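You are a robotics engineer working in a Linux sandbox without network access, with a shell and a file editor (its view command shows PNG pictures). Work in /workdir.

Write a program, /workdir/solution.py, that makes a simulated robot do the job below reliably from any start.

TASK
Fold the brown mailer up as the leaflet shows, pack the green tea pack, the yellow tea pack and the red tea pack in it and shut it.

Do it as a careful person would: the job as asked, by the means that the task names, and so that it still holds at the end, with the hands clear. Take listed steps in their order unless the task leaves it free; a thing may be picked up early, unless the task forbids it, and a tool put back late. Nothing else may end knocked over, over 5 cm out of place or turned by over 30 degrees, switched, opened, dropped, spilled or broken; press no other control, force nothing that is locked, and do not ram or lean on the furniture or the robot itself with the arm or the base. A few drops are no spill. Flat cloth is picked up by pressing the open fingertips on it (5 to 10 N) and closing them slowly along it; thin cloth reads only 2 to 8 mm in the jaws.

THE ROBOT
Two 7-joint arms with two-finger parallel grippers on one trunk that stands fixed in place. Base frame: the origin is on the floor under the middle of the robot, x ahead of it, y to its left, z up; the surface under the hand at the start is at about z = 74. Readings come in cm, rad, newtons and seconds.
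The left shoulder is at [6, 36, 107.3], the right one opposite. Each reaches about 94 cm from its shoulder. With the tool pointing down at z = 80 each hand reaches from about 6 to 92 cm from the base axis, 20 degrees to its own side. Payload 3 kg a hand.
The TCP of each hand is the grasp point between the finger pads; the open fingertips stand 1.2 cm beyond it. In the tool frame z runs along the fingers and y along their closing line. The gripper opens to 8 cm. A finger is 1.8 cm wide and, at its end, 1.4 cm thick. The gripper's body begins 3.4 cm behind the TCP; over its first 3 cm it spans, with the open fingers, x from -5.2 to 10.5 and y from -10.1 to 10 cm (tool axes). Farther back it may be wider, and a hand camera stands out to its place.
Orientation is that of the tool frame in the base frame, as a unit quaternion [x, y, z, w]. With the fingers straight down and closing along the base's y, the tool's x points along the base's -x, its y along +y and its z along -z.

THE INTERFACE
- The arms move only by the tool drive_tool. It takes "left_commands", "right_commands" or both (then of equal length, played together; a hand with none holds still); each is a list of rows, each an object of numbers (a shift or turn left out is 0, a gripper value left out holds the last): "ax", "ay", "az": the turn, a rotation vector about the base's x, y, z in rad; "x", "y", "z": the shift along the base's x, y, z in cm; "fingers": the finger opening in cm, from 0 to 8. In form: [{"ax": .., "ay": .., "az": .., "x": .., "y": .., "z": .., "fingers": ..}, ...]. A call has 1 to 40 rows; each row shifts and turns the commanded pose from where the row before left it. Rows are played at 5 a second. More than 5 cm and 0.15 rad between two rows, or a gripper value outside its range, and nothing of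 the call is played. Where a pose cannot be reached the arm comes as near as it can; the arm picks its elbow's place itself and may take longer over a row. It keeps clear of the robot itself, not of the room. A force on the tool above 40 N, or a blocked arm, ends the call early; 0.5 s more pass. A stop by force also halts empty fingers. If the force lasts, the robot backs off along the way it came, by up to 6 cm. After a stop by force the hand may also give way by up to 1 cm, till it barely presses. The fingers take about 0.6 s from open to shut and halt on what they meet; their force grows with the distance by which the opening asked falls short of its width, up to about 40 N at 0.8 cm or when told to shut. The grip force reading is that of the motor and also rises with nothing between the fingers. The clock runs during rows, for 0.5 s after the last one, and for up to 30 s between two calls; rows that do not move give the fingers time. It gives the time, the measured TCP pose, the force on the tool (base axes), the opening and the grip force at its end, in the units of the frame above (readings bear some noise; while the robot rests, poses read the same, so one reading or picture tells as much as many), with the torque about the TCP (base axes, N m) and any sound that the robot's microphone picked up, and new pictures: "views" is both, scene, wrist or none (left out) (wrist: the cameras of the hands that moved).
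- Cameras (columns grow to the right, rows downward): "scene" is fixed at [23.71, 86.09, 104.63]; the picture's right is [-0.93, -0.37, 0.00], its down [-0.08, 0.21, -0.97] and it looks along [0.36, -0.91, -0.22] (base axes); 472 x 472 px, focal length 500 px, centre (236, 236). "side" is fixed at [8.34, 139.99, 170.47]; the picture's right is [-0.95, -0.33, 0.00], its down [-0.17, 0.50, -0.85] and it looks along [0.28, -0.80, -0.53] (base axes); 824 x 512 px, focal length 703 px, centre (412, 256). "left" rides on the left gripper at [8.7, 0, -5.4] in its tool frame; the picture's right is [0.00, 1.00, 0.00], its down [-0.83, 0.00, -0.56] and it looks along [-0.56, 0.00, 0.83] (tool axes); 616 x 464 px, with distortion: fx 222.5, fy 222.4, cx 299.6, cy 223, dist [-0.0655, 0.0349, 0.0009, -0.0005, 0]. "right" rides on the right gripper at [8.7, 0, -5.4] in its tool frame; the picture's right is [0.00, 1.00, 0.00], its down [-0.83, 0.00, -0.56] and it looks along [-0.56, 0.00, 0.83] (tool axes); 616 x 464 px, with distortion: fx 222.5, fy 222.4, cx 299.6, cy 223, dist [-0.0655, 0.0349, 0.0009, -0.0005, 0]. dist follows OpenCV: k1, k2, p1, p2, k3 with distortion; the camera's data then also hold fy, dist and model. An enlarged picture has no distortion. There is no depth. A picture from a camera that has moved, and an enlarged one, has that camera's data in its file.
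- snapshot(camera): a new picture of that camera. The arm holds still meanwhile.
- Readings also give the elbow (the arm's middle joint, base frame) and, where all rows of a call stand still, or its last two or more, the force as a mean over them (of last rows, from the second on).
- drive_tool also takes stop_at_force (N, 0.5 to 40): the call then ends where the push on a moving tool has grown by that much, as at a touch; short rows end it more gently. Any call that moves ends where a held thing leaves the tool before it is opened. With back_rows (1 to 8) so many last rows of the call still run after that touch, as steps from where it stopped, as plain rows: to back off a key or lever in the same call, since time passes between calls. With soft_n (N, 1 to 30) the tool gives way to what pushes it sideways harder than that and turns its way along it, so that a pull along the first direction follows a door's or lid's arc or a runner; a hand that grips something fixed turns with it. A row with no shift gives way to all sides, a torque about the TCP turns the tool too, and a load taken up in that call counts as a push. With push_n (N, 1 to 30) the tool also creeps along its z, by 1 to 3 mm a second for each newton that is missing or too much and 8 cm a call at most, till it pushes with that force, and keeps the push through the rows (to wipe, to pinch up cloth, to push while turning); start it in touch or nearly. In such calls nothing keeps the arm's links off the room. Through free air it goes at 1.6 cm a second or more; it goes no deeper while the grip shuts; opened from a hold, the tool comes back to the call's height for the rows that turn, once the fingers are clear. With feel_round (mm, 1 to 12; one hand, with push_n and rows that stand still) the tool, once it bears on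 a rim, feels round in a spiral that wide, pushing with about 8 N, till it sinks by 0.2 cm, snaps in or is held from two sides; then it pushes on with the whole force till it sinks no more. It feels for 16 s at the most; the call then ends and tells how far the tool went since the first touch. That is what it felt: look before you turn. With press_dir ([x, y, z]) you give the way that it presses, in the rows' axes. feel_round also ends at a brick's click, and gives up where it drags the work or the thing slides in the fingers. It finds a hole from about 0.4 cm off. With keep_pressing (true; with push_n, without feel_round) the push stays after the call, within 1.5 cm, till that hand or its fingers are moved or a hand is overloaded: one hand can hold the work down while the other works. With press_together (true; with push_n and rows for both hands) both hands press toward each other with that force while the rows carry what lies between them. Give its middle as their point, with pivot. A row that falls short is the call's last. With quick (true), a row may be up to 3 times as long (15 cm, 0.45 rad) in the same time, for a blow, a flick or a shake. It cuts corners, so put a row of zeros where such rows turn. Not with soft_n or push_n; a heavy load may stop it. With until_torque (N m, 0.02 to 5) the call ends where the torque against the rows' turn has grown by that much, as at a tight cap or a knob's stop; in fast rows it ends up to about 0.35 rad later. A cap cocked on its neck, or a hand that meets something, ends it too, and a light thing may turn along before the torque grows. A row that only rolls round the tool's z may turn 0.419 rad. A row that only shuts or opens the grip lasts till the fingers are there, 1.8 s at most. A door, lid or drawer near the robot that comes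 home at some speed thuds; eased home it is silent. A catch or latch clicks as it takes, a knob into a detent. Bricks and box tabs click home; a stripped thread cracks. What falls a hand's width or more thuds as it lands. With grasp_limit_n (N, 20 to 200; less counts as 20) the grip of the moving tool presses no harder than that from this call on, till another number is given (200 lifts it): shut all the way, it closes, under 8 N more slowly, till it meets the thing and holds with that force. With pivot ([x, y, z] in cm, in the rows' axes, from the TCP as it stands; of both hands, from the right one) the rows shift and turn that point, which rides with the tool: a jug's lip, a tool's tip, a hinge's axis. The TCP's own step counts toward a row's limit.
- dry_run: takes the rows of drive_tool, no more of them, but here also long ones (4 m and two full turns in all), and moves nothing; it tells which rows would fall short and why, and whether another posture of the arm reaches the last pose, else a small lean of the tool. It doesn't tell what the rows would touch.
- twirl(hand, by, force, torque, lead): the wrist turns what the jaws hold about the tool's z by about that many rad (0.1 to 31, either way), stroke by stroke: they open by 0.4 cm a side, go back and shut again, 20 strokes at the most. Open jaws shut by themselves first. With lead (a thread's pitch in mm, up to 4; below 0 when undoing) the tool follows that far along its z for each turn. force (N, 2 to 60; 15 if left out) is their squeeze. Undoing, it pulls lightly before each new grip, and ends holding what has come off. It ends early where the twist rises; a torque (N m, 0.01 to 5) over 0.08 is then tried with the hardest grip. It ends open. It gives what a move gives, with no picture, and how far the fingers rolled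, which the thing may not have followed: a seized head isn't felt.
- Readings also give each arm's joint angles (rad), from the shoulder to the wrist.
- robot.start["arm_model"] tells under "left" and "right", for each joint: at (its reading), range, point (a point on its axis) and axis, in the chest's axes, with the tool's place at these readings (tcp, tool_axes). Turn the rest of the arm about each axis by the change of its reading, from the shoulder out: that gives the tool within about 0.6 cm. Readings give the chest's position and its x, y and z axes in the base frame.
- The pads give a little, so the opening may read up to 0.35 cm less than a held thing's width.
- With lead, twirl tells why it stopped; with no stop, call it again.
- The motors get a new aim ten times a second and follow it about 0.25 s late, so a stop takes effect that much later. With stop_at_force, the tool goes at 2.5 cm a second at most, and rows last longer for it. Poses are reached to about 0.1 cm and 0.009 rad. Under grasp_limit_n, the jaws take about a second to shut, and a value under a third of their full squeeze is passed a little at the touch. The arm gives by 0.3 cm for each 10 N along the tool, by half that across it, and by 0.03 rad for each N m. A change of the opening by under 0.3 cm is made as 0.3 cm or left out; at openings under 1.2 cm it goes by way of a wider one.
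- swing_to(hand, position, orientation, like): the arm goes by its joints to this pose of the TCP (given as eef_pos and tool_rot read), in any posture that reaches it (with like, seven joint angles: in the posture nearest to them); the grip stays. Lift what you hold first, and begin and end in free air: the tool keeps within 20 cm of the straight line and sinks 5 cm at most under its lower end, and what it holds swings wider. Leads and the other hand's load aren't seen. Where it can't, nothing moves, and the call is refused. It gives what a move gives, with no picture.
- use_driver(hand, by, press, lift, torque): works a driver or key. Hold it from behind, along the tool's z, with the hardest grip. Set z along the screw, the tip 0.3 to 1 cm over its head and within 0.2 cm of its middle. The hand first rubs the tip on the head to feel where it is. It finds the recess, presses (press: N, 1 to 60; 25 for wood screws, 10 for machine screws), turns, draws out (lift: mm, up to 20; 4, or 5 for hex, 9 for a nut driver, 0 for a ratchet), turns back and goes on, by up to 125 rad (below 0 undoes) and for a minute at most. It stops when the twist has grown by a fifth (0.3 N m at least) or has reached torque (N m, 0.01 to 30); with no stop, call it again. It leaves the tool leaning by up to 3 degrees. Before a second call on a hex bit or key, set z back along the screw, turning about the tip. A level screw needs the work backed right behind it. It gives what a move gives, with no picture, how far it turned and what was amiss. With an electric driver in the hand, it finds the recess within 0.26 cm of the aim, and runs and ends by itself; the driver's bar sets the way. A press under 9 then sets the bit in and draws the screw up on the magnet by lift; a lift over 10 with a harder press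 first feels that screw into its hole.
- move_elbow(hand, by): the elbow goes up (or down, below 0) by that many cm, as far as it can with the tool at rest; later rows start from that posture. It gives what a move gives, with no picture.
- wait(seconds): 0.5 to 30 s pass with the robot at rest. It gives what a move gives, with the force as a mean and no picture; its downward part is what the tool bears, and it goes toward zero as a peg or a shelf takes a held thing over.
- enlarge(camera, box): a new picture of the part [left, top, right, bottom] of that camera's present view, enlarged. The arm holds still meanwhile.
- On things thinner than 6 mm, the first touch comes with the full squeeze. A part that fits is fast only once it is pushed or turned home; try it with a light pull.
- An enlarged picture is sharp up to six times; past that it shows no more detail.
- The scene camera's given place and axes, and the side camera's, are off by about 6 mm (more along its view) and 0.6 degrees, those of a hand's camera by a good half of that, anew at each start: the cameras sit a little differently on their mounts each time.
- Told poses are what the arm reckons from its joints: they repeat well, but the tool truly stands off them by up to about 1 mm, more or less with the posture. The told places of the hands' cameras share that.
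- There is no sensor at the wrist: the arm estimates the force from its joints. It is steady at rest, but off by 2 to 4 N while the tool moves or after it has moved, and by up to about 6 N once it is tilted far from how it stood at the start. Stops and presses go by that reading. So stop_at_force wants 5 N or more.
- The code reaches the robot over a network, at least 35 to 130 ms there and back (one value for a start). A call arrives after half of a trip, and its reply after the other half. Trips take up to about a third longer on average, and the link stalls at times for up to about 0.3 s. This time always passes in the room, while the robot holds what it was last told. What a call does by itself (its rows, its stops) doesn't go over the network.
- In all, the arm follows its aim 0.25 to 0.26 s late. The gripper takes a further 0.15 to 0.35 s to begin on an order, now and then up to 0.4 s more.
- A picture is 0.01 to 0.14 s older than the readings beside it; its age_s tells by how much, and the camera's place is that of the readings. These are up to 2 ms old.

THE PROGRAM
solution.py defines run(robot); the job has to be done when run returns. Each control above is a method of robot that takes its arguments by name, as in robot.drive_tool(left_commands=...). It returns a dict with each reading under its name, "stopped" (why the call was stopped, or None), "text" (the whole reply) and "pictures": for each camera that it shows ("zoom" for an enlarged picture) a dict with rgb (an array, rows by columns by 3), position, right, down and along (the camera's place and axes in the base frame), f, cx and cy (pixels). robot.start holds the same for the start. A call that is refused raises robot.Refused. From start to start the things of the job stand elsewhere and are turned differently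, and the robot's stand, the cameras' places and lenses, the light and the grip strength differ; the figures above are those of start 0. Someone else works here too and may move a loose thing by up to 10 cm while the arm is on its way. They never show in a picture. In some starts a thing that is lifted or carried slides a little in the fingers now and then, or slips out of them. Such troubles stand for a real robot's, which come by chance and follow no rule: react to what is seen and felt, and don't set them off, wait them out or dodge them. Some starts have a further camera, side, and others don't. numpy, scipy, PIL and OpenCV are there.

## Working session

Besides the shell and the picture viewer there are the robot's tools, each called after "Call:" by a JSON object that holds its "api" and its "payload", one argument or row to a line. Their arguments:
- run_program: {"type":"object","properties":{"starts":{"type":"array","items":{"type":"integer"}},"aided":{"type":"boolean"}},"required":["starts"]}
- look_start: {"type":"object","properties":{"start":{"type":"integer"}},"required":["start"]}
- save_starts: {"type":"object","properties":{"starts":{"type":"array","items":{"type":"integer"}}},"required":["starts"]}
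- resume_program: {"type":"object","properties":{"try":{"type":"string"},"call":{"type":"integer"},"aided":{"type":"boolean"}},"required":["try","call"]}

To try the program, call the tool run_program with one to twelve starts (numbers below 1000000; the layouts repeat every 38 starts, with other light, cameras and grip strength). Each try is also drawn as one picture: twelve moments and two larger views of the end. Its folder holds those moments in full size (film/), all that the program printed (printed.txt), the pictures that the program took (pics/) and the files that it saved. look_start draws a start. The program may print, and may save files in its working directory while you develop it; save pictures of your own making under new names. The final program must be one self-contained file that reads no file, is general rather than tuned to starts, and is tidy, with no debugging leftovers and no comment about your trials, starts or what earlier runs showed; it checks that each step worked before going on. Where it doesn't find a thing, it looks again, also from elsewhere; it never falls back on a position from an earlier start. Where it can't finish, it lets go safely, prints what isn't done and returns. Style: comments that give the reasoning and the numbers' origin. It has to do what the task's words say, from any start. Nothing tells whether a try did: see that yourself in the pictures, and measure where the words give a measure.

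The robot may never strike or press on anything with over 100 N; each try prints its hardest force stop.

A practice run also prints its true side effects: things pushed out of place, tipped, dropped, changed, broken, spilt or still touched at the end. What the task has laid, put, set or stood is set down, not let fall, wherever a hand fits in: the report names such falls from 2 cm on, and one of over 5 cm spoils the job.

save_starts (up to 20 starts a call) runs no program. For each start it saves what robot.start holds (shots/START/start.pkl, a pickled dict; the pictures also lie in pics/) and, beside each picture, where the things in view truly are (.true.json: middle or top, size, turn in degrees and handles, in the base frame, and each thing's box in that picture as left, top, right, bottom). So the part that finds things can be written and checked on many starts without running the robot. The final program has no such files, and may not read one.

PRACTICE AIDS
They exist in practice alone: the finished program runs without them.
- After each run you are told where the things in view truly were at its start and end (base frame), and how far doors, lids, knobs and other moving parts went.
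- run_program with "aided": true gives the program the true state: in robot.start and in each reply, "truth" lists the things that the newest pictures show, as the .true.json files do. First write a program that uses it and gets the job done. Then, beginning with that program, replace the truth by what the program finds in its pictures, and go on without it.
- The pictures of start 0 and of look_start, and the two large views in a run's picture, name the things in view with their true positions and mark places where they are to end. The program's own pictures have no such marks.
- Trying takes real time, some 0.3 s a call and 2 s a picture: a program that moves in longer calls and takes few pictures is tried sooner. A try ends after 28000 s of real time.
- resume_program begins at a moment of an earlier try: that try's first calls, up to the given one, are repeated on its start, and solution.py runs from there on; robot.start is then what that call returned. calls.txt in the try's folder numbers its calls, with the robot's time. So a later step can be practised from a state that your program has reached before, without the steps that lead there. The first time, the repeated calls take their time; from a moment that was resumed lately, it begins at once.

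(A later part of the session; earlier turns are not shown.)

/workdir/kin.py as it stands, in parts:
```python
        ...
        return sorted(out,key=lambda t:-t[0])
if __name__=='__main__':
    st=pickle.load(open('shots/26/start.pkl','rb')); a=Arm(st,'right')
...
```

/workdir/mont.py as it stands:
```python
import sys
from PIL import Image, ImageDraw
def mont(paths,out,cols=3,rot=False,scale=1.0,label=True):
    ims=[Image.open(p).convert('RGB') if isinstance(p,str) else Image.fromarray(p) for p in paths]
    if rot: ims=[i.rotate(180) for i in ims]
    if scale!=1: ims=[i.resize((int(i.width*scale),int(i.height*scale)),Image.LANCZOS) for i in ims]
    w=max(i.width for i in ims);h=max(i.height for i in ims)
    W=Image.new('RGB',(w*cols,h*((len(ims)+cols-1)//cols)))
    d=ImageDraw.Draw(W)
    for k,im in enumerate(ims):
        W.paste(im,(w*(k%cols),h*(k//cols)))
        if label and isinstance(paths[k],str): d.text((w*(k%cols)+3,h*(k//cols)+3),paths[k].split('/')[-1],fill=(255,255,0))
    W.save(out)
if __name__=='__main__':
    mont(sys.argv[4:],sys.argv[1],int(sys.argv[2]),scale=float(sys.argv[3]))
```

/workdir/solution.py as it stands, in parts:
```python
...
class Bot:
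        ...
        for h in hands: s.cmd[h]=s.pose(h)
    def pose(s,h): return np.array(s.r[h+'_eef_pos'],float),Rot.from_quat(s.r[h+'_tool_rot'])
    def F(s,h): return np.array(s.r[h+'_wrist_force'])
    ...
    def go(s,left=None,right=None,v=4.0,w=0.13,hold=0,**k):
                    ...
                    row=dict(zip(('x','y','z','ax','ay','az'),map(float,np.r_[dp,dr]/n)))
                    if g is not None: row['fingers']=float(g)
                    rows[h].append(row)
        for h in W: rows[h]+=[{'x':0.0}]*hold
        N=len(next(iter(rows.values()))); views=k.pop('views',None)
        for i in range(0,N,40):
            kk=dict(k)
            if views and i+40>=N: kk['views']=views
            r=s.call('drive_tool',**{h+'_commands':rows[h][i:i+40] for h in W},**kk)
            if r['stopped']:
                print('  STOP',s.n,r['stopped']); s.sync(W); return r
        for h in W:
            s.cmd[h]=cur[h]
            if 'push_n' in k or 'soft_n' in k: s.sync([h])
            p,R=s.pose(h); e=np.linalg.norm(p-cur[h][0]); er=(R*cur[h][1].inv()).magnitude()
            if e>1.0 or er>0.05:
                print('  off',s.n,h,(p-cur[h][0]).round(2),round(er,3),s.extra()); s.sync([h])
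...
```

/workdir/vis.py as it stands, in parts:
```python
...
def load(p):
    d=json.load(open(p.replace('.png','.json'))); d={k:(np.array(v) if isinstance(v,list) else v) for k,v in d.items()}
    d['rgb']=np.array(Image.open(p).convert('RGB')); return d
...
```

Call:
{"api": "run_program", "payload": {
  "starts": [26],
  "aided": true
}}

```text
start 26: the program ran to its end; ended at 46 s after 24 calls; force stops 0; side effects: none; picture: runs/022_start26/film.png
truly, at the start (base frame, cm): brown mailer middle [59.0, -10.0, 74.1], turned -91.0 degrees; green tea pack middle [79.3, 19.6, 75.5], turned -99.0 degrees; brown mailer inside top [59.4, -10.0, 74.3], turned -91.0 degrees; yellow tea pack middle [70.9, -37.1, 75.5], turned 90.0 degrees; red tea pack middle [87.6, -27.3, 75.5], turned 176.0 degrees; brown mailer left inner wall middle [59.3, 9.1, 74.1], turned to 0.0 degrees (shut 90.0, open 0.0); brown mailer left wall top middle [59.2, 5.9, 74.1], turned to 0.0 degrees (shut 90.0, open 0.0); brown mailer left front ear middle [50.5, 2.2, 74.1], turned to -0.0 degrees (shut 90.0, open 0.0); brown mailer left outer wall middle [59.2, 2.7, 74.1], turned to -0.0 degrees (shut 90.0, open 0.0); brown mailer left back ear middle [67.8, 2.0, 74.1], turned to 0.0 degrees (shut 90.0, open 0.0); brown mailer front wall middle [50.3, -9.9, 74.1], turned to -0.0 degrees (shut 90.0, open 0.0); brown mailer right front ear middle [50.2, -22.0, 74.1], turned to -0.0 degrees (shut 90.0, open 0.0); brown mailer right inner wall middle [58.8, -29.2, 74.1], turned to 0.0 degrees (shut 90.0, open 0.0); brown mailer right wall top middle [58.8, -26.0, 74.1], turned to 0.0 degrees (shut 90.0, open 0.0); brown mailer back wall middle [67.8, -10.1, 74.1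], turned to -0.0 degrees (shut 90.0, open 0.0); brown mailer left lid wing middle [76.7, 0.6, 74.1], turned to 0.0 degrees (shut 90.0, open 0.0)
truly, at the end (base frame, cm): brown mailer middle [59.0, -10.0, 74.1], turned -91.0 degrees; green tea pack middle [79.3, 19.6, 75.5], turned -99.0 degrees; brown mailer inside top [59.4, -10.0, 74.3], turned -91.0 degrees; yellow tea pack middle [70.9, -37.1, 75.5], turned 90.0 degrees; red tea pack middle [87.6, -27.3, 75.5], turned 176.0 degrees; brown mailer left wall top middle [59.2, 5.9, 74.1], turned to 0.0 degrees (shut 90.0, open 0.0); brown mailer right outer wall middle [58.9, -22.8, 74.1], turned to -0.0 degrees (shut 90.0, open 0.0); brown mailer right wall top middle [58.8, -26.0, 74.1], turned to 0.0 degrees (shut 90.0, open 0.0); brown mailer left inner wall middle [59.3, 9.1, 74.1], turned to 0.0 degrees (shut 90.0, open 0.0); brown mailer left outer wall middle [59.2, 2.7, 74.1], turned to -0.0 degrees (shut 90.0, open 0.0); brown mailer right front ear middle [50.2, -22.0, 74.1], turned to -0.0 degrees (shut 90.0, open 0.0); brown mailer left front ear middle [50.5, 2.2, 74.1], turned to -0.0 degrees (shut 90.0, open 0.0); brown mailer right inner wall middle [58.8, -29.2, 74.1], turned to 0.0 degrees (shut 90.0, open 0.0); brown mailer right back ear middle [67.6, -22.2, 74.1], turned to 0.0 degrees (shut 90.0, open 0.0); brown mailer left back ear middle [67.8, 2.0, 74.1], turned to 0.0 degrees (shut 90.0, open 0.0); brown mailer front wall middle [50.3, -9.9, 74.1], turned to -0.0 degrees (shut 90.0, open 0.0)
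truly, parts that move: brown mailer left inner wall turns from 90 (shut) to 0 (open) degrees: 0 at the start, 0 to 0 on the way, 0 at the end; brown mailer left wall top turns from 90 (shut) to 0 (open) degrees: 0 at the start, 0 to 0 on the way, 0 at the end; brown mailer left front ear turns from 90 (shut) to 0 (open) degrees: -0 at the start, -0 to -0 on the way, -0 at the end; brown mailer left outer wall turns from 90 (shut) to 0 (open) degrees: -0 at the start, -0 to -0 on the way, -0 at the end; brown mailer left back ear turns from 90 (shut) to 0 (open) degrees: 0 at the start, 0 to 0 on the way, 0 at the end; brown mailer front wall turns from 90 (shut) to 0 (open) degrees: -0 at the start, -0 to -0 on the way, -0 at the end; brown mailer right front ear turns from 90 (shut) to 0 (open) degrees: -0 at the start, -0 to -0 on the way, -0 at the end; brown mailer right inner wall turns from 90 (shut) to 0 (open) degrees: 0 at the start, 0 to 0 on the way, 0 at the end
side by side right hand would fall short: row 20, 21, 22, 23, 24, 25, 26, 27, 28, 29, 30, 31, 32, 33, 34, 35, 36 (row 20: the arm would meet the other arm; short by 0.8 cm and 0.0 rad; no clear posture reaches the last pose from here)
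end to side right hand would fall short: row 27, 28, 29, 30, 31, 32, 33, 34, 35, 36 (row 27: the arm would meet the other arm; short by 1.0 cm and 0.0 rad; no clear posture reaches the last pose from here)
end to end right hand would fall short: row 27, 28, 29, 30, 31, 32, 33, 34, 35, 36 (row 27: the arm would meet the other arm; short by 1.0 cm and 0.0 rad; no clear posture reaches the last pose from here)
V30 every row is in reach
V30 other every row is in reach
T right hand would fall short: row 26, 27, 28, 29, 30 (row 26: the arm would meet the other arm; short by 0.9 cm and 0.0 rad; no clear posture reaches the last pose from here; it does with the tool turned by [0.367, 0.367, 0.0] rad about the base axes)
```

```bash
cd /workdir; cat > lg.py <<'E'
import re,sys,glob
run=sorted(glob.glob('runs/*'))[-1] if len(sys.argv)<4 else glob.glob('runs/%s*'%sys.argv[3])[0]
t=open(run+'/log.txt').read().split('#### ')[1:]
a,b=int(sys.argv[1]),int(sys.argv[2])
for x in t:
    n=int(x.split()[0])
    if a<=n<=b and 'eef_pos' in x:
        g=lambda k:re.search(k+r': (.*)',x).group(1).replace(' ','')
        ex=[l[:200] for l in x.split('\n')[1:] if l and not l.startswith(('t:','left','right','chest','stops so'))]
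        print(x.split('\n')[0],*[h[0].upper()+' '+' '.join(g(h+k) for k in('_eef_pos','_wrist_force','_opening','_joint angles')) for h in('left','right')],ex)
E
python lg.py 1 24 | awk 'NR%3==0'
```

```text
3 drive_tool L [54.95,5.94,92.0] [0.8,1.8,-0.6] 0.0 [0.724,0.283,-0.178,2.119,0.073,0.745,2.07] R [54.95,-29.9,91.98] [-0.6,-1.0,0.7] 0.0 [-0.134,0.082,0.257,2.409,-0.044,0.658,1.724] []
7 drive_tool L [54.95,5.94,92.0] [0.3,1.6,-0.9] 0.0 [0.724,0.283,-0.178,2.119,0.073,0.745,2.07] R [54.96,-29.89,92.03] [-0.9,-0.7,0.9] 0.0 [-0.113,0.08,0.237,2.409,-0.033,0.66,0.15] []
11 drive_tool L [54.95,5.9,91.98] [1.0,2.2,-2.3] 0.0 [0.52,0.279,0.031,2.121,-0.017,0.742,0.567] R [54.93,-29.96,92.05] [-0.2,-0.5,1.5] 0.0 [-0.108,0.079,0.229,2.41,-0.031,0.66,0.147] []
15 drive_tool L [54.95,5.97,92.04] [2.8,1.6,1.8] 0.0 [0.421,0.241,0.07,2.234,0.874,0.592,1.332] R [54.9,-18.94,92.12] [0.2,-0.7,1.9] 0.0 [-0.026,0.136,0.269,2.365,0.803,0.681,1.161] []
19 drive_tool L [54.96,5.9,92.08] [1.4,2.4,0.9] 0.0 [0.119,0.255,0.38,2.244,0.764,0.539,-1.738] R [54.91,-18.94,92.13] [-0.2,-0.6,0.7] 0.0 [-0.129,0.141,0.372,2.367,0.782,0.672,-1.967] []
23 drive_tool L [54.97,5.94,92.02] [1.6,2.9,1.0] 0.0 [0.168,0.251,0.339,2.241,0.618,0.538,-1.6] R [54.88,-24.05,92.22] [-0.6,-1.0,1.0] 0.0 [-0.138,0.105,0.377,2.375,-0.063,0.668,0.284] []
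```

View /workdir/runs/022_start26/film.png

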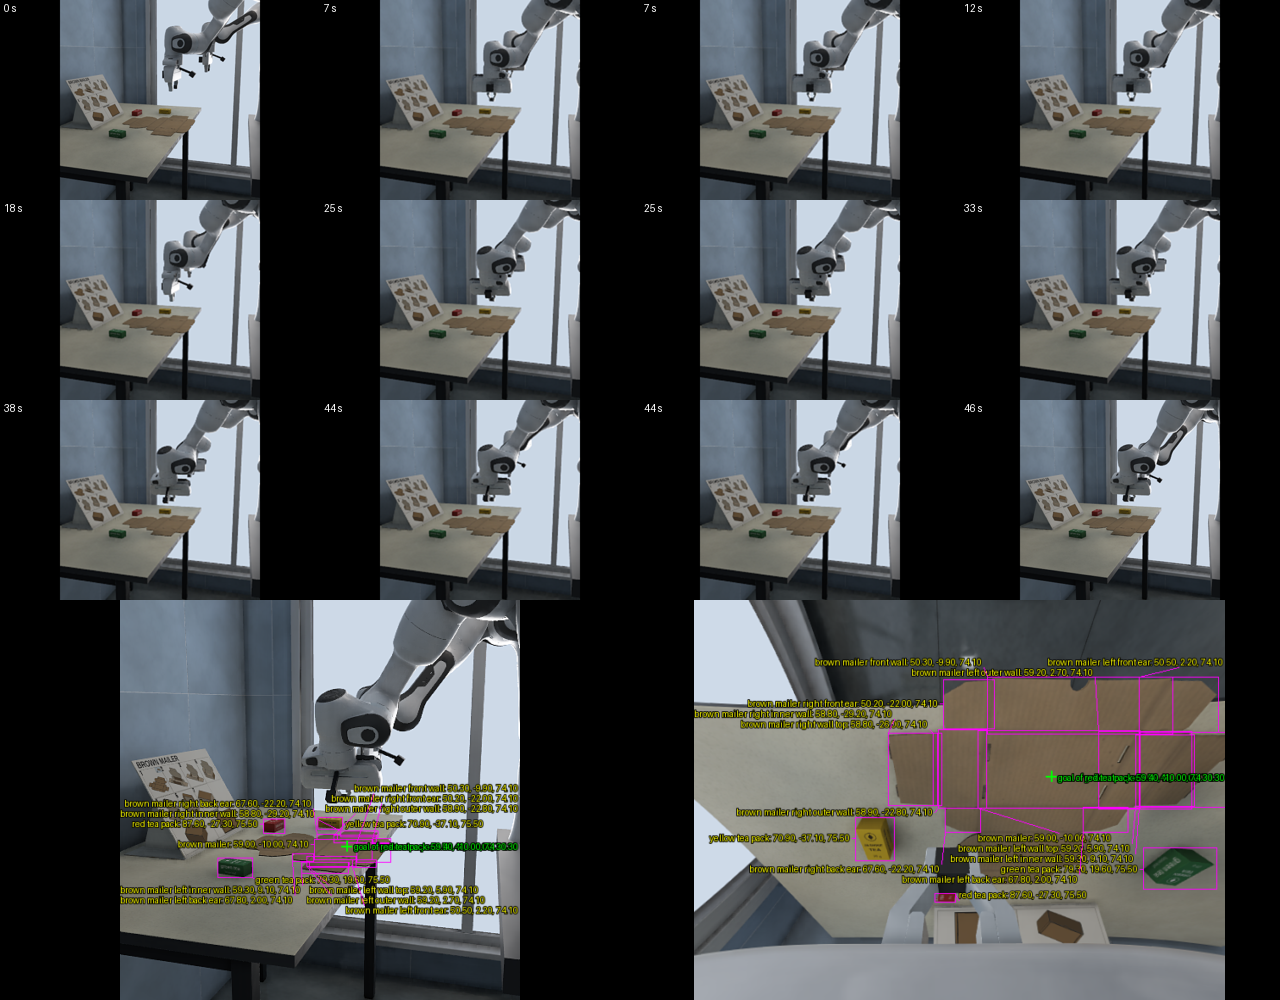

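```bash
cd /workdir
cat runs/*/log.txt | grep -v -E '^(t:|left_|right_|chest|####|stops so)' | sed -E 's/-?[0-9]+(\.[0-9]+)?/N/g' | cut -c1-260 | sort | uniq -c | sort -rn | head -20
python - <<'E'
import glob,json
z=set()
for f in glob.glob('/workdir/shots/*/pics/000_side.true.json'):
    d=json.load(open(f)); d=d if isinstance(d,list) else d['things']
    for t in d:
        if 'size' in t and 'foot_top_z' in t: z.add((t['name'],tuple(t['size']),tuple(t['foot_top_z'])))
print(z)
E
```

```text
    118 right joints allow a turn about the tool's z of: [N, N]
     94 taken
     25 left joints allow a turn about the tool's z of: [N, N]
     18 right hand out of reach, approached as far as the arm can: row N (row N: the arm would meet the other arm; short by N cm and N rad)
      3 left hand out of reach, approached as far as the arm can: row N (row N: the arm is stretched; short by N cm and N rad)
      2 stopped in row N (right hand): the force on the tool passed its limit at N N (the readings are from after the stop); the commanded pose is now the measured one
      2 right hand would fall short: row N, N, N, N, N, N, N, N, N, N (row N: the arm would meet the other arm; short by N cm and N rad; no clear posture reaches the last pose from here)
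      2 every row is in reach
      1 stopped in row N (left hand): the force on the tool passed its limit at N N (the readings are from after the stop); the commanded pose is now the measured one
      1 right hand would fall short: row N, N, N, N, N, N, N, N, N, N, N, N, N, N, N, N, N (row N: the arm would meet the other arm; short by N cm and N rad; no clear posture reaches the last pose from here)
      1 right hand would fall short: row N, N, N, N, N (row N: the arm would meet the other arm; short by N cm and N rad; no clear posture reaches the last pose from here; it does with the tool turned by [N, N, N] rad about the base axes)
      1 right hand out of reach, approached as far as the arm can: row N (row N: joint N at its end (N is at the shoulder); short by N cm and N rad)
{('leaflet', (42.0, 19.3, 26.5), (74.0, 100.5)), ('green tea pack', (4.0, 7.6, 3.0), (74.0, 77.0)), ('brown mailer', (19.6, 11.8, 0.3), (74.0, 74.3)), ('red tea pack', (4.0, 7.6, 3.0), (74.0, 77.0)), ('yellow tea pack', (4.0, 7.6, 3.0), (74.0, 77.0))}
```

```bash
cd /workdir; python - <<'E'
import pickle,numpy as np,glob,json
for n in (0,3,8,19,26,30):
    s=pickle.load(open('shots/%d/start.pkl'%n,'rb'))
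    print(n,s['chest position'],s['chest axes'][0],s['arm_model']['left']['point'][0],s['arm_model']['right']['point'][0],s['pictures']['left']['f'],s['pictures']['left']['cx'])
L={}
for n in range(38):
  for f in glob.glob('shots/%d/pics/*.true.json'%n):
    d=json.load(open(f)); d=d if isinstance(d,list) else d['things']
    for t in d:
        if t['name']=='leaflet': L[n]=t['centre'][:2]+[t['yaw']]
print(L)
E
python mont.py m1.png 2 1 shots/3/pics/000_left.png shots/3/pics/000_right.png shots/8/pics/000_left.png shots/8/pics/000_right.png
```

```text
0 [-0.01, 0.0, 107.29] [1.0, 0.0, 0.0] [6.0, 36.0, 0.0] [6.0, -36.0, 0.0] 222.5 299.6
3 [0.01, 0.02, 107.3] [1.0, -0.0002, 0.0] [6.0, 36.0, 0.0] [6.0, -36.0, 0.0] 222.5 299.6
8 [-0.0, -0.01, 107.29] [1.0, 0.0, 0.0] [6.0, 36.0, 0.0] [6.0, -36.0, 0.0] 222.5 299.6
19 [0.0, -0.01, 107.31] [1.0, -0.0002, 0.0] [6.0, 36.0, 0.0] [6.0, -36.0, 0.0] 222.5 299.6
26 [-0.01, -0.01, 107.3] [1.0, -0.0002, 0.0] [6.0, 36.0, 0.0] [6.0, -36.0, 0.0] 222.5 299.6
30 [-0.02, 0.0, 107.3] [1.0, 0.0, 0.0] [6.0, 36.0, 0.0] [6.0, -36.0, 0.0] 222.5 299.6
{7: [90.7, 1.8, -97.0], 30: [90.2, 4.3, -91.0]}
```

View /workdir/m1.png

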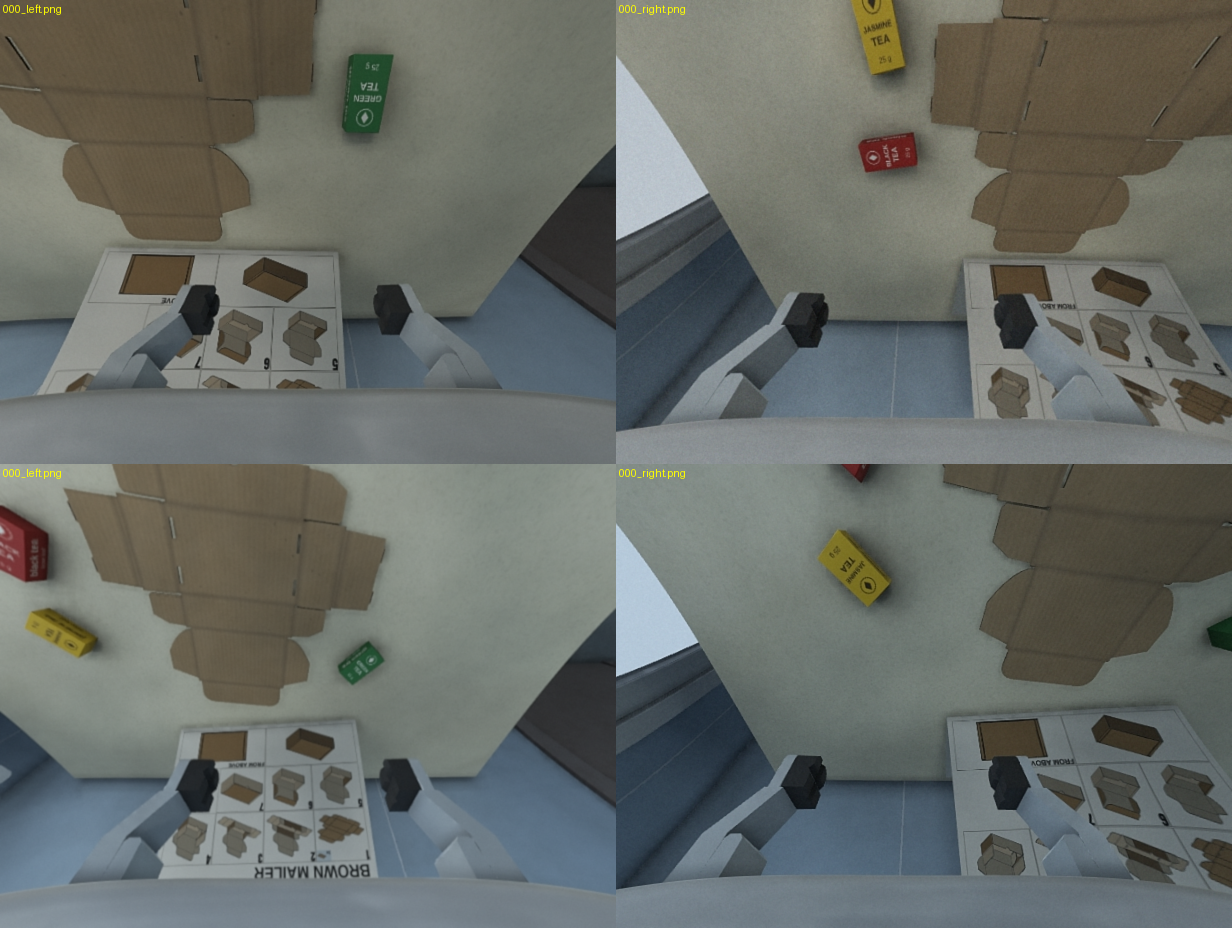

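```bash
cd /workdir; cat > core.py <<'E'
import numpy as np
from scipy.spatial.transform import Rotation as Rot
TABLE=74.0
HANDS=('left','right')
def A(*v): return np.array(v,float)
def unit(v): v=np.asarray(v,float); return v/np.linalg.norm(v)
def sind(a): return np.sin(np.radians(a))
def cosd(a): return np.cos(np.radians(a))
def turn(axis,deg): return Rot.from_rotvec(unit(axis)*np.radians(deg))
EX,EY,EZ=np.eye(3)
def tool(cam,lean=0,toward=None):
    """fingers down, camera toward cam, then the wrist leaned by so many degrees toward a level direction"""
    x=unit(cam); R=Rot.from_matrix(np.c_[x,np.cross(-EZ,x),-EZ])
    return R if not lean else turn(np.cross(EZ,cam if toward is None else toward),lean)*R
def steps(a,b,d): return np.linspace(a,b,1+max(1,int(np.ceil(abs(b-a)/d))))
TIP=(0,0,1.2)
class Frame:
    def __init__(s,p,R): s.p=np.asarray(p,float); s.R=R
    @staticmethod
    def flat(x,y,yaw): return Frame((x,y,TABLE),turn(EZ,yaw))
    @property
    def yaw(s): v=s.R.apply(EX); return np.degrees(np.arctan2(v[1],v[0]))
    def __call__(s,q): return s.p+s.R.apply(q)
    def local(s,q): return s.R.inv().apply(np.asarray(q,float)-s.p)
    def at(s,point,R,off=TIP,g=None):
        R=s.R*R; return (s(point)-R.apply(off),R,g)
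    def about(s,point,axis,deg):
        R=s.R*turn(axis,deg); return Frame(s(point)-R.apply(point),R)
class Trouble(Exception): pass
def rod(k,t):
    K=np.array([[0,-k[2],k[1]],[k[2],0,-k[0]],[-k[1],k[0],0]]); return np.eye(3)+np.sin(t)*K+(1-np.cos(t))*K@K
class Arm:
    def __init__(s,start,h):
        m=start['arm_model'][h]; c=np.array(start['chest position']); C=np.array(start['chest axes']).T
        s.q0=np.array(m['at']); s.lim=np.array(m['range']); s.pt=np.array(m['point'])@C.T+c; s.ax=np.array(m['axis'])@C.T
        s.ax/=np.linalg.norm(s.ax,axis=1)[:,None]
        s.tcp=C@m['tcp']+c; s.R0=C@np.array(m['tool_axes']).T
    def fk(s,q):
        R=np.eye(3); t=np.zeros(3); P=[]; Z=[]
        for i in range(7):
            p=R@s.pt[i]+t; z=R@s.ax[i]; P.append(p); Z.append(z)
            Q=rod(z,q[i]-s.q0[i]); R=Q@R; t=Q@(t-p)+p
        return R@s.tcp+t,R@s.R0,np.array(P),np.array(Z)
    def ik(s,p,R,q,it=50,ns=0.15):
        R=R.as_matrix(); q=np.array(q,float); mid=s.lim.mean(1); half=(s.lim[:,1]-s.lim[:,0])/2
        for k in range(it):
            x,M,P,Z=s.fk(q)
            e=np.r_[(p-x)/30,Rot.from_matrix(R@M.T).as_rotvec()]
            J=np.r_[np.cross(Z,x-P).T/30,Z.T]
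            Ji=J.T@np.linalg.inv(J@J.T+1e-4*np.eye(6))
            u=(q-mid)/half
            dq=Ji@e+(np.eye(7)-Ji@J)@(-ns*(u**5*2+0.15*u))*(k<it-3)
            q=np.clip(q+dq*min(1,0.35/max(1e-9,abs(dq).max())),*s.lim.T)
        x,M,P,Z=s.fk(q)
        err=max(np.linalg.norm(p-x),30*Rot.from_matrix(R@M.T).magnitude())
        return q,(np.minimum(q-s.lim[:,0],s.lim[:,1]-q).min() if err<0.3 else -err)
class Bot:
    def __init__(s,robot,start=None):
        s.robot=robot; s.r=robot.start; s.n=0
        s.arm={h:Arm(start or robot.start,h) for h in HANDS}
        s.aim={h:s.pose(h) for h in HANDS}
    def pose(s,h): return np.array(s.r[h+'_eef_pos'],float),Rot.from_quat(s.r[h+'_tool_rot'])
    def force(s,h): return np.array(s.r[h+'_wrist_force'])
    def joints(s,h): return np.array(s.r[h+'_joint angles'])
    def call(s,name,**k):
        s.n+=1; r=getattr(s.robot,name)(**k)
        if 'left_eef_pos' in r: s.r=r
        return r
    def wait(s,t): s.call('wait',seconds=t)
    def rewind(s,h,p,R):
        """rotation vector from the present aim to R that keeps joint 7 in its range"""
        p0,R0=s.aim[h]; base=s.arm[h].pt[0]; side=1 if h=='left' else -1
        z0,z1=R0.apply(EZ),R.apply(EZ); ax=np.cross(z0,z1); n=np.linalg.norm(ax)
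        swing=Rot.from_rotvec(ax/n*np.arctan2(n,z0@z1)) if n>1e-6 else Rot.identity()
        twist=((swing*R0).inv()*R).as_rotvec()[2]
        az=lambda q:np.arctan2(q[1]-base[1],q[0]-base[0])
        q7=s.joints(h)[6]-side*(twist+az(p)-az(p0))
        k=np.round((q7-s.arm[h].lim[6].mean())/(2*np.pi))
        return swing,twist+side*2*np.pi*k
    def fly(s,h,p,R,g=None):
        """waypoints of a free move to (p,R) that turn the wrist the way its range allows"""
        p0,R0=s.aim[h]; swing,twist=s.rewind(h,p,R); n=1+int(abs(twist)/0.8)
        return [(p0+(p-p0)*t,Rot.from_rotvec(swing.as_rotvec()*t)*R0*Rot.from_rotvec([0,0,twist*t]),g) for t in np.arange(1,n+1)/n]
    def go(s,ways,v=3.0,w=0.13,rest=1,**k):
        W={h:(x if isinstance(x,list) else [x]) for h,x in ways.items()}
        rows={h:[] for h in W}; cur={h:s.aim[h] for h in W}
        for i in range(max(len(x) for x in W.values())):
            n=1; seg={}
            for h in W:
                t=W[h][min(i,len(W[h])-1)]
                p=cur[h][0] if t[0] is None else np.asarray(t[0],float); R=cur[h][1] if t[1] is None else t[1]
                dp=p-cur[h][0]; dr=(R*cur[h][1].inv()).as_rotvec()
                n=max(n,int(np.ceil(np.linalg.norm(dp)/v-1e-6)),int(np.ceil(np.linalg.norm(dr)/w-1e-6)))
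                seg[h]=(dp,dr,t[2] if len(t)>2 else None); cur[h]=(p,R)
            for h,(dp,dr,g) in seg.items():
                row=dict(zip(('x','y','z','ax','ay','az'),map(float,np.r_[dp,dr]/n)))
                if g is not None: row['fingers']=float(np.clip(g,0,8))
                rows[h]+=[dict(row) for _ in range(n)]
        for h in W: rows[h]+=[{'x':0.0}]*rest
        N=len(rows[h])
        for i in range(0,N,40):
            r=s.call('drive_tool',**{h+'_commands':rows[h][i:i+40] for h in W},**k)
            if r['stopped']:
                for h in HANDS if 'stop_at_force' not in k else W: s.aim[h]=s.pose(h)
                return s.failed(r['stopped'])
            short=[h for h in W if h+' hand out of reach' in r['text']]
            if short:
                s.failed([l for l in r['text'].split('\n') if 'out of reach' in l])
                if i+40>=N:
                    for h in short:
                        if np.linalg.norm(s.pose(h)[0]-cur[h][0])>0.5 or (s.pose(h)[1]*cur[h][1].inv()).magnitude()>0.03: cur[h]=s.pose(h)
        s.aim.update(cur)
        return True
    def failed(s,why): print('  !!',s.n,str(why)[:170]); return False
    def lift(s,hands,z,g=None):
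        return s.go({h:(A(*s.aim[h][0][:2],max(TABLE+z,s.aim[h][0][2])),None,g) for h in hands})
    def grip(s,h,g,rest=4): return s.go({h:(None,None,g)},rest=rest)
E
cat > dev.py <<'E'
import pickle,os
class Dev(Bot):
    def __init__(s,robot):
        s.T={}; Bot.__init__(s,robot,robot.start if 'arm_model' in robot.start else MODEL); s.upd(robot.start); s.fake=hasattr(robot,'box')
    def upd(s,r):
        tr=r.get('truth')
        if isinstance(tr,dict): tr=tr.get('things',tr)
        for t in tr or []: s.T[t['name']]=dict(t,n=s.n)
    def call(s,name,**k):
        r=Bot.call(s,name,**k); s.upd(r)
        with open('log.txt','a') as f: f.write('#### %d %s\n%s\n'%(s.n,name,r['text']))
        return r
    def ang(s,tag='',cam=('left','right'),F=True):
        if s.fake: s.robot.mark(tag); return
        n0=s.n+1
        for c in ([cam] if isinstance(cam,str) else cam): s.call('snapshot',camera=c)
        o=[''.join(w[0] for w in n.split()[2:]).upper()+'=%.0f'%t['now'] for n,t in sorted(s.T.items()) if 'now' in t and t['n']>=n0 and abs(t['now'])>0.6]
        m=s.T['brown mailer']
        print('[%d]'%s.n,tag,' '.join(o),'|',*m['centre'],m['yaw'],m['tilt'],*(('L',s.force('left').round().astype(int),'R',s.force('right').round().astype(int)) if F else ()))
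    def now(s,name): return s.T['brown mailer '+name]['now'] if not s.fake else 59
    def zoom(s,half=24,cam='side',at=None):
        if s.fake: return
        c=s.call('snapshot',camera=cam)['pictures'][cam] if not hasattr(s,'cam_'+cam) else getattr(s,'cam_'+cam); setattr(s,'cam_'+cam,c)
        d=(A(*s.T['brown mailer']['centre'])+[0,0,6] if at is None else at)-c['position']; z=d@c['along']; u=c['cx']+c['f']*(d@c['right'])/z; v=c['cy']+c['f']*(d@c['down'])/z; r=c['f']*half/z
        H,W=c['rgb'].shape[:2]; s.call('enlarge',camera=cam,box=[int(max(0,u-r)),int(max(0,v-r*.75)),int(min(W,u+r)),int(min(H,v+r*.75))])
    def box(s,guess=None):
        if s.fake: return guess or s.robot.box
        s.call('snapshot',camera='side'); m=s.T['brown mailer']; yaw=m['yaw']
        P={n:A(*t['pivot']) for n,t in s.T.items() if 'pivot' in t and t['n']==s.n}
        for k in('outer wall',):
            if 'brown mailer left '+k in P and 'brown mailer right '+k in P:
                d=P['brown mailer right '+k]-P['brown mailer left '+k]; yaw+=np.clip((np.degrees(np.arctan2(d[1],d[0]))-yaw+180)%360-180,-.5,.5)
        return Frame.flat(m['centre'][0],m['centre'][1],yaw)
E
python - <<'E'
import pickle
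s=pickle.load(open('/workdir/shots/26/start.pkl','rb'))
open('/workdir/model.py','w').write('MODEL=%r\n'%{k:s[k] for k in('arm_model','chest position','chest axes')})
E
cat > fake.py <<'E'
"""kinematic stand-in: reports joint margins and hand clearances between marks"""
import numpy as np,pickle,sys
from core import *
def hand_boxes(g):
    B=[(A(0,0,-6.9),A(3.1,10.1,3.5),None),(A(-4.05,0,-6.1),A(1.15,1.7,1.9),None),(A(0,0,-19),A(4.2,4.2,8.6),None),
       (A(8.7+.56*1.15,0,-5.4-.83*1.15),A(2.1,2.1,1.15),turn(EY,-34).as_matrix()),(A(6,0,-9),A(3,.6,.6),None)]
    for s in(1,-1):
        B+=[(A(0,s*(g/2+.68),.3),A(.9,.68,.9),None),(A(0,s*(g/2+1.2),-1.3),A(.95,.8,.7),None),(A(0,s*(g/2+1.4),-2.7),A(1.05,1.1,.7),None)]
    return B
def pts(B):
    o=[]
    for c,h,M in B:
        G=np.stack(np.meshgrid(*[np.linspace(-x,x,2+int(x*1.5)) for x in h]),-1).reshape(-1,3); G=G[(abs(G)>h-1e-6).sum(1)>=2]
        o.append(c+(G if M is None else G@M.T))
    return np.vstack(o)
def sdf(B,P):
    d=[]
    for c,h,M in B:
        q=abs((P-c) if M is None else (P-c)@M)-h; d.append(np.linalg.norm(np.maximum(q,0),axis=1)+np.minimum(q.max(1),0))
    return np.min(d,0)
class Fake:
    def __init__(s,box,n=26):
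        s.box=box; s.start=pickle.load(open('/workdir/shots/%d/start.pkl'%n,'rb')); s.arm={h:Arm(s.start,h) for h in HANDS}
        s.p={h:(A(*s.start[h+'_eef_pos']),Rot.from_quat(s.start[h+'_tool_rot'])) for h in HANDS}; s.g={h:8 for h in HANDS}; s.q={h:s.arm[h].q0 for h in HANDS}; s.reset(); s.t=0
    def reset(s): s.m={'left':(9,0),'right':(9,0),'hh':99,'ww':99,'z':99}
    def mark(s,tag):
        m=s.m; print('%-14s'%tag,'L %.2f j%d R %.2f j%d'%(*m['left'],*m['right']),'hand-hand %.1f wrists %.0f body-z %.1f t=%.0f'%(m['hh'],m['ww'],m['z'],s.t)); s.reset()
    def reply(s):
        r={'stopped':None,'text':''}
        for h in HANDS: r.update({h+'_eef_pos':s.p[h][0],h+'_tool_rot':s.p[h][1].as_quat(),h+'_wrist_force':np.zeros(3),h+'_joint angles':s.q[h],h+'_opening':s.g[h]})
        return r
    def wait(s,seconds): s.t+=seconds; return s.reply()
    def drive_tool(s,**k):
        R={h:k[h+'_commands'] for h in HANDS if h+'_commands' in k}
        for i in range(len(next(iter(R.values())))):
            s.t+=.2
            for h in R:
                r=R[h][i]; d=A(*[r.get(a,0) for a in('x','y','z','ax','ay','az')]); s.g[h]=r.get('fingers',s.g[h])
                if not d.any(): continue
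                s.p[h]=(s.p[h][0]+d[:3],Rot.from_rotvec(d[3:])*s.p[h][1])
                s.q[h],m=s.arm[h].ik(*s.p[h],s.q[h],8); L=s.arm[h].lim
                s.m[h]=min(s.m[h],(m,1+int(np.minimum(s.q[h]-L[:,0],L[:,1]-s.q[h]).argmin())))
                s.m['z']=min(s.m['z'],(s.p[h][1].apply(pts(hand_boxes(0)[:5]))+s.p[h][0])[:,2].min()-TABLE)
            (a,Ra),(b,Rb)=s.p['left'],s.p['right']
            if np.linalg.norm(a-b)<40:
                Ba,Bb=hand_boxes(s.g['left']),hand_boxes(s.g['right'])
                s.m['hh']=min(s.m['hh'],sdf(Bb,Rb.inv().apply(Ra.apply(pts(Ba))+a-b)).min(),sdf(Ba,Ra.inv().apply(Rb.apply(pts(Bb))+b-a)).min())
                W=[s.arm[h].fk(s.q[h])[2] for h in HANDS]; S=[np.vstack([np.linspace(P[3],P[4],8),np.linspace(P[4],P[6],3),np.linspace(P[6],s.p[h][0],4)[:3]]) for P,h in zip(W,HANDS)]
                s.m['ww']=min(s.m['ww'],np.linalg.norm(S[0][:,None]-S[1],axis=2).min())
        s.t+=.5
        return s.reply()
if __name__=='__main__':
    G={}; exec(open('solution.py').read(),G); G['run'](Fake(Frame.flat(*map(float,sys.argv[1:4]))))
E
cat > stages.py <<'E'
HY=5.91; HX=9.83
def wall_point(sy,th,X,r,out=0.0):
    """point r up the front (sy=-1) or back wall, out cm outside its mid-plane"""
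    return A(X,sy*(HY+r*cosd(th)+out*sind(th)),0.15+r*sind(th)-out*cosd(th))
def goto(b,ways,z=20):
    """up, over and down to waypoints"""
    b.lift(list(ways),z)
    b.go({h:b.fly(h,A(*w[0][:2],max(w[0][2],TABLE+z)),w[1],w[2]) for h,w in ways.items()},v=4.5,w=0.145)
    return b.go(ways)
def raise_front(b,F):
    H=tool(EY,20); lowH=(0.75,0,1.2)
    P=lambda l:tool(-EY,l)
    goto(b,{'left':F.at((-2.5,-1.5,1.5),H,lowH,8),'right':F.at((3,-13.5,1.5),P(22),(-.9,0,1.2),0)},12)
    b.go({'left':F.at((-2.5,-1.5,0.0),H,lowH),'right':F.at((3,-13.0,-0.5),P(22),(-.9,0,1.2))},v=0.4,rest=2)
    b.ang('pressed')
    def arc(a0,a1): return [F.at(wall_point(-1,a,3,np.interp(a,[0,40,70],[5.3,5.3,4.9]),.15),P(np.interp(a,[0,50],[22,32])),(-.9,0,np.interp(a,[0,45,70],[0.3,0.3,1.2]))) for a in steps(a0,a1,4)]
    b.go({'right':arc(0,103)}); b.wait(6); b.ang('front')
    b.go({'right':[F.at(wall_point(-1,a,3,4.9,.15),P(32),(-.9,0,1.2)) for a in steps(103,60,8)]+[F.at((3,-12,6),P(32))]})
    b.lift(['left'],8)
    b.ang('front rest')
def pinch_pose(F,X,th,cam,lean=0,r=3.6,g=None):
    """jaws over the front wall at angle th; cam=+-1 camera side along X; lean toward the camera"""
    return F.at(wall_point(-1,th,X,r),turn(EX,90-th)*tool(cam*EX,lean),TIP,g)
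def pinch_front(b,h,F,X,th,cam,lean=0,to=90):
    w=pinch_pose(F,X,th,cam,lean,8.5,4)
    goto(b,{h:w},14)
    b.go({h:pinch_pose(F,X,th,cam,lean)},v=1.5); b.grip(h,0)
    b.go({h:[pinch_pose(F,X,a,cam,lean) for a in steps(th,to,5)]})
def drag(b,h,F,G,pose,centre=(0,5,0)):
    """slide the pinched blank from frame F to G; pose(frame) gives the hand's waypoint"""
    dy=(G.yaw-F.yaw+180)%360-180; c0,c1=F(centre),G(centre); way=[]
    for t in steps(0,1,1/max(abs(dy)/5,np.linalg.norm(c1-c0)/1.5,1)):
        R=turn(EZ,F.yaw+dy*t); way.append(pose(Frame(c0+(c1-c0)*t-R.apply(centre),R)))
    b.go({h:way},rest=2)
def park(b,h): 
    s=1 if h=='left' else -1
    b.lift([h],22); b.go({h:b.fly(h,A(50,s*32,100),tool(-EX))},v=4.5,w=0.145)
def raise_back(b,F):
    H=tool(-EY,0); X=11.3
    P=lambda l:tool(EY,l)
    goto(b,{'left':F.at((0,-0.5,1.5),H,TIP,8),'right':F.at((X,24,1.5),P(20),(-.9,0,1.2),0)},12)
    b.go({'left':F.at((0,-0.5,0.0),H),'right':F.at((X,23,-0.7),P(20),(-.9,0,1.2))},v=0.4,rest=2)
    b.ang('pressed')
    def arc(a0,a1): return [F.at(wall_point(1,a,X,np.interp(a,[0,45,75,100],[14.9,14.6,13,10]),.15),P(np.interp(a,[0,45],[20,45])),(-.9,0,np.interp(a,[0,30,50],[0.0,0.0,1.2]))) for a in steps(a0,a1,3)]
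    a0=0
    for a1 in(20,50,80,100):
        b.go({'right':arc(a0,a1)}); b.ang('back %d'%a1); a0=a1
    b.wait(6); b.zoom()
    b.go({'right':[F.at(wall_point(1,a,X,10,.15),P(45),(-.9,0,1.2)) for a in steps(100,65,5)]+[F.at((X,22,14),P(45))]}); b.ang('back rest')
E
cat > e.py <<'E'
def run(robot):
    b=Dev(robot); F=b.box(); edge=49
    raise_front(b,F); park(b,'right'); F=b.box(F)
    pinch_front(b,'left',F,-3,59,-1,to=75); b.ang('pinched')
    G=Frame.flat(edge+8.3,0,-180)
    drag(b,'left',F,G,lambda f:pinch_pose(f,-3,75,-1)); b.ang('in C')
    b.go({'left':pinch_pose(G,-3,60,-1)}); b.grip('left',4); b.go({'left':pinch_pose(G,-3,60,-1,r=9)})
    raise_back(b,b.box(G))
E
cat > mk <<'E'
#!/bin/bash
cd /workdir; cat core.py model.py dev.py stages.py e.py > solution.py
E
chmod +x mk; ./mk; python fake.py 59 -10 -91
```

```text
pressed        L 0.67 j2 R 0.02 j7 hand-hand 2.8 wrists 16 body-z 0.3 t=10
front          L 9.00 j0 R 0.22 j7 hand-hand 1.3 wrists 10 body-z -0.1 t=22
front rest     L 0.71 j2 R 0.21 j7 hand-hand 1.3 wrists 10 body-z 2.9 t=26
pinched        L 0.84 j2 R 0.24 j7 hand-hand 6.2 wrists 15 body-z 2.0 t=40
in C           L 0.79 j6 R 9.00 j0 hand-hand 10.9 wrists 29 body-z 5.5 t=45
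pressed        L 0.67 j2 R 0.40 j4 hand-hand 17.8 wrists 28 body-z 0.5 t=57
back 20        L 9.00 j0 R 0.46 j4 hand-hand 15.0 wrists 25 body-z 0.1 t=59
back 50        L 9.00 j0 R 0.39 j4 hand-hand 12.6 wrists 23 body-z 3.2 t=62
back 80        L 9.00 j0 R 0.39 j4 hand-hand 5.7 wrists 17 body-z 7.2 t=65
back 100       L 9.00 j0 R 0.45 j4 hand-hand 1.7 wrists 14 body-z 5.8 t=67
back rest      L 9.00 j0 R 0.35 j4 hand-hand 1.7 wrists 14 body-z 5.0 t=76
```

Call:
{"api": "run_program", "payload": {
  "starts": [26],
  "aided": true
}}

```text
start 26: the program crashed; ended at 0 s after 0 calls; force stops 0; side effects: none; picture: runs/023_start26/film.png
truly, at the start (base frame, cm): brown mailer middle [59.0, -10.0, 74.1], turned -91.0 degrees; green tea pack middle [79.3, 19.6, 75.5], turned -99.0 degrees; brown mailer inside top [59.4, -10.0, 74.3], turned -91.0 degrees; yellow tea pack middle [70.9, -37.1, 75.5], turned 90.0 degrees; red tea pack middle [87.6, -27.3, 75.5], turned 176.0 degrees; brown mailer left inner wall middle [59.3, 9.1, 74.1], turned to 0.0 degrees (shut 90.0, open 0.0); brown mailer left wall top middle [59.2, 5.9, 74.1], turned to 0.0 degrees (shut 90.0, open 0.0); brown mailer left front ear middle [50.5, 2.2, 74.1], turned to -0.0 degrees (shut 90.0, open 0.0); brown mailer left outer wall middle [59.2, 2.7, 74.1], turned to -0.0 degrees (shut 90.0, open 0.0); brown mailer left back ear middle [67.8, 2.0, 74.1], turned to 0.0 degrees (shut 90.0, open 0.0); brown mailer front wall middle [50.3, -9.9, 74.1], turned to -0.0 degrees (shut 90.0, open 0.0); brown mailer right front ear middle [50.2, -22.0, 74.1], turned to -0.0 degrees (shut 90.0, open 0.0); brown mailer right inner wall middle [58.8, -29.2, 74.1], turned to 0.0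 degrees (shut 90.0, open 0.0); brown mailer right wall top middle [58.8, -26.0, 74.1], turned to 0.0 degrees (shut 90.0, open 0.0); brown mailer back wall middle [67.8, -10.1, 74.1], turned to -0.0 degrees (shut 90.0, open 0.0); brown mailer left lid wing middle [76.7, 0.6, 74.1], turned to 0.0 degrees (shut 90.0, open 0.0)
truly, at the end (base frame, cm): brown mailer middle [59.0, -10.0, 74.1], turned -91.0 degrees; green tea pack middle [79.3, 19.6, 75.5], turned -99.0 degrees; brown mailer inside top [59.4, -10.0, 74.3], turned -91.0 degrees; yellow tea pack middle [70.9, -37.1, 75.5], turned 90.0 degrees; red tea pack middle [87.6, -27.3, 75.5], turned 176.0 degrees; brown mailer left inner wall middle [59.3, 9.1, 74.1], turned to 0.0 degrees (shut 90.0, open 0.0); brown mailer left wall top middle [59.2, 5.9, 74.1], turned to 0.0 degrees (shut 90.0, open 0.0); brown mailer left front ear middle [50.5, 2.2, 74.1], turned to -0.0 degrees (shut 90.0, open 0.0); brown mailer left outer wall middle [59.2, 2.7, 74.1], turned to -0.0 degrees (shut 90.0, open 0.0); brown mailer left back ear middle [67.8, 2.0, 74.1], turned to 0.0 degrees (shut 90.0, open 0.0); brown mailer front wall middle [50.3, -9.9, 74.1], turned to -0.0 degrees (shut 90.0, open 0.0); brown mailer right front ear middle [50.2, -22.0, 74.1], turned to -0.0 degrees (shut 90.0, open 0.0); brown mailer right inner wall middle [58.8, -29.2, 74.1], turned to 0.0 degrees (shut 90.0, open 0.0); brown mailer right wall top middle [58.8, -26.0, 74.1], turned to 0.0 degrees (shut 90.0, open 0.0); brown mailer back wall middle [67.8, -10.1, 74.1], turned to -0.0 degrees (shut 90.0, open 0.0); brown mailer left lid wing middle [76.7, 0.6, 74.1], turned to 0.0 degrees (shut 90.0, open 0.0)
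truly, parts that move: brown mailer left inner wall turns from 90 (shut) to 0 (open) degrees: 0 at the start, 0 to 0 on the way, 0 at the end; brown mailer left wall top turns from 90 (shut) to 0 (open) degrees: 0 at the start, 0 to 0 on the way, 0 at the end; brown mailer left front ear turns from 90 (shut) to 0 (open) degrees: -0 at the start, -0 to -0 on the way, -0 at the end; brown mailer left outer wall turns from 90 (shut) to 0 (open) degrees: -0 at the start, -0 to -0 on the way, -0 at the end; brown mailer left back ear turns from 90 (shut) to 0 (open) degrees: 0 at the start, 0 to 0 on the way, 0 at the end; brown mailer front wall turns from 90 (shut) to 0 (open) degrees: -0 at the start, -0 to -0 on the way, -0 at the end; brown mailer right front ear turns from 90 (shut) to 0 (open) degrees: -0 at the start, -0 to -0 on the way, -0 at the end; brown mailer right inner wall turns from 90 (shut) to 0 (open) degrees: 0 at the start, 0 to 0 on the way, 0 at the end
Traceback (most recent call last):
  File "solution.py", line 203, in run
    raise_front(b,F); park(b,'right'); F=b.box(F)
    ~~~~~~~~~~~^^^^^
  File "solution.py", line 164, in raise_front
    goto(b,{'left':F.at((-2.5,-1.5,1.5),H,lowH,8),'right':F.at((3,-13.5,1.5),P(22),(-.9,0,1.2),0)},12)
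                   ^^^^
AttributeError: 'function' object has no attribute 'at'
```

```bash
cd /workdir; sed -i "s/s.fake=hasattr(robot,'box')/s.fake=type(robot).__name__=='Fake'/" dev.py; ./mk
```

```text
(no output)
```

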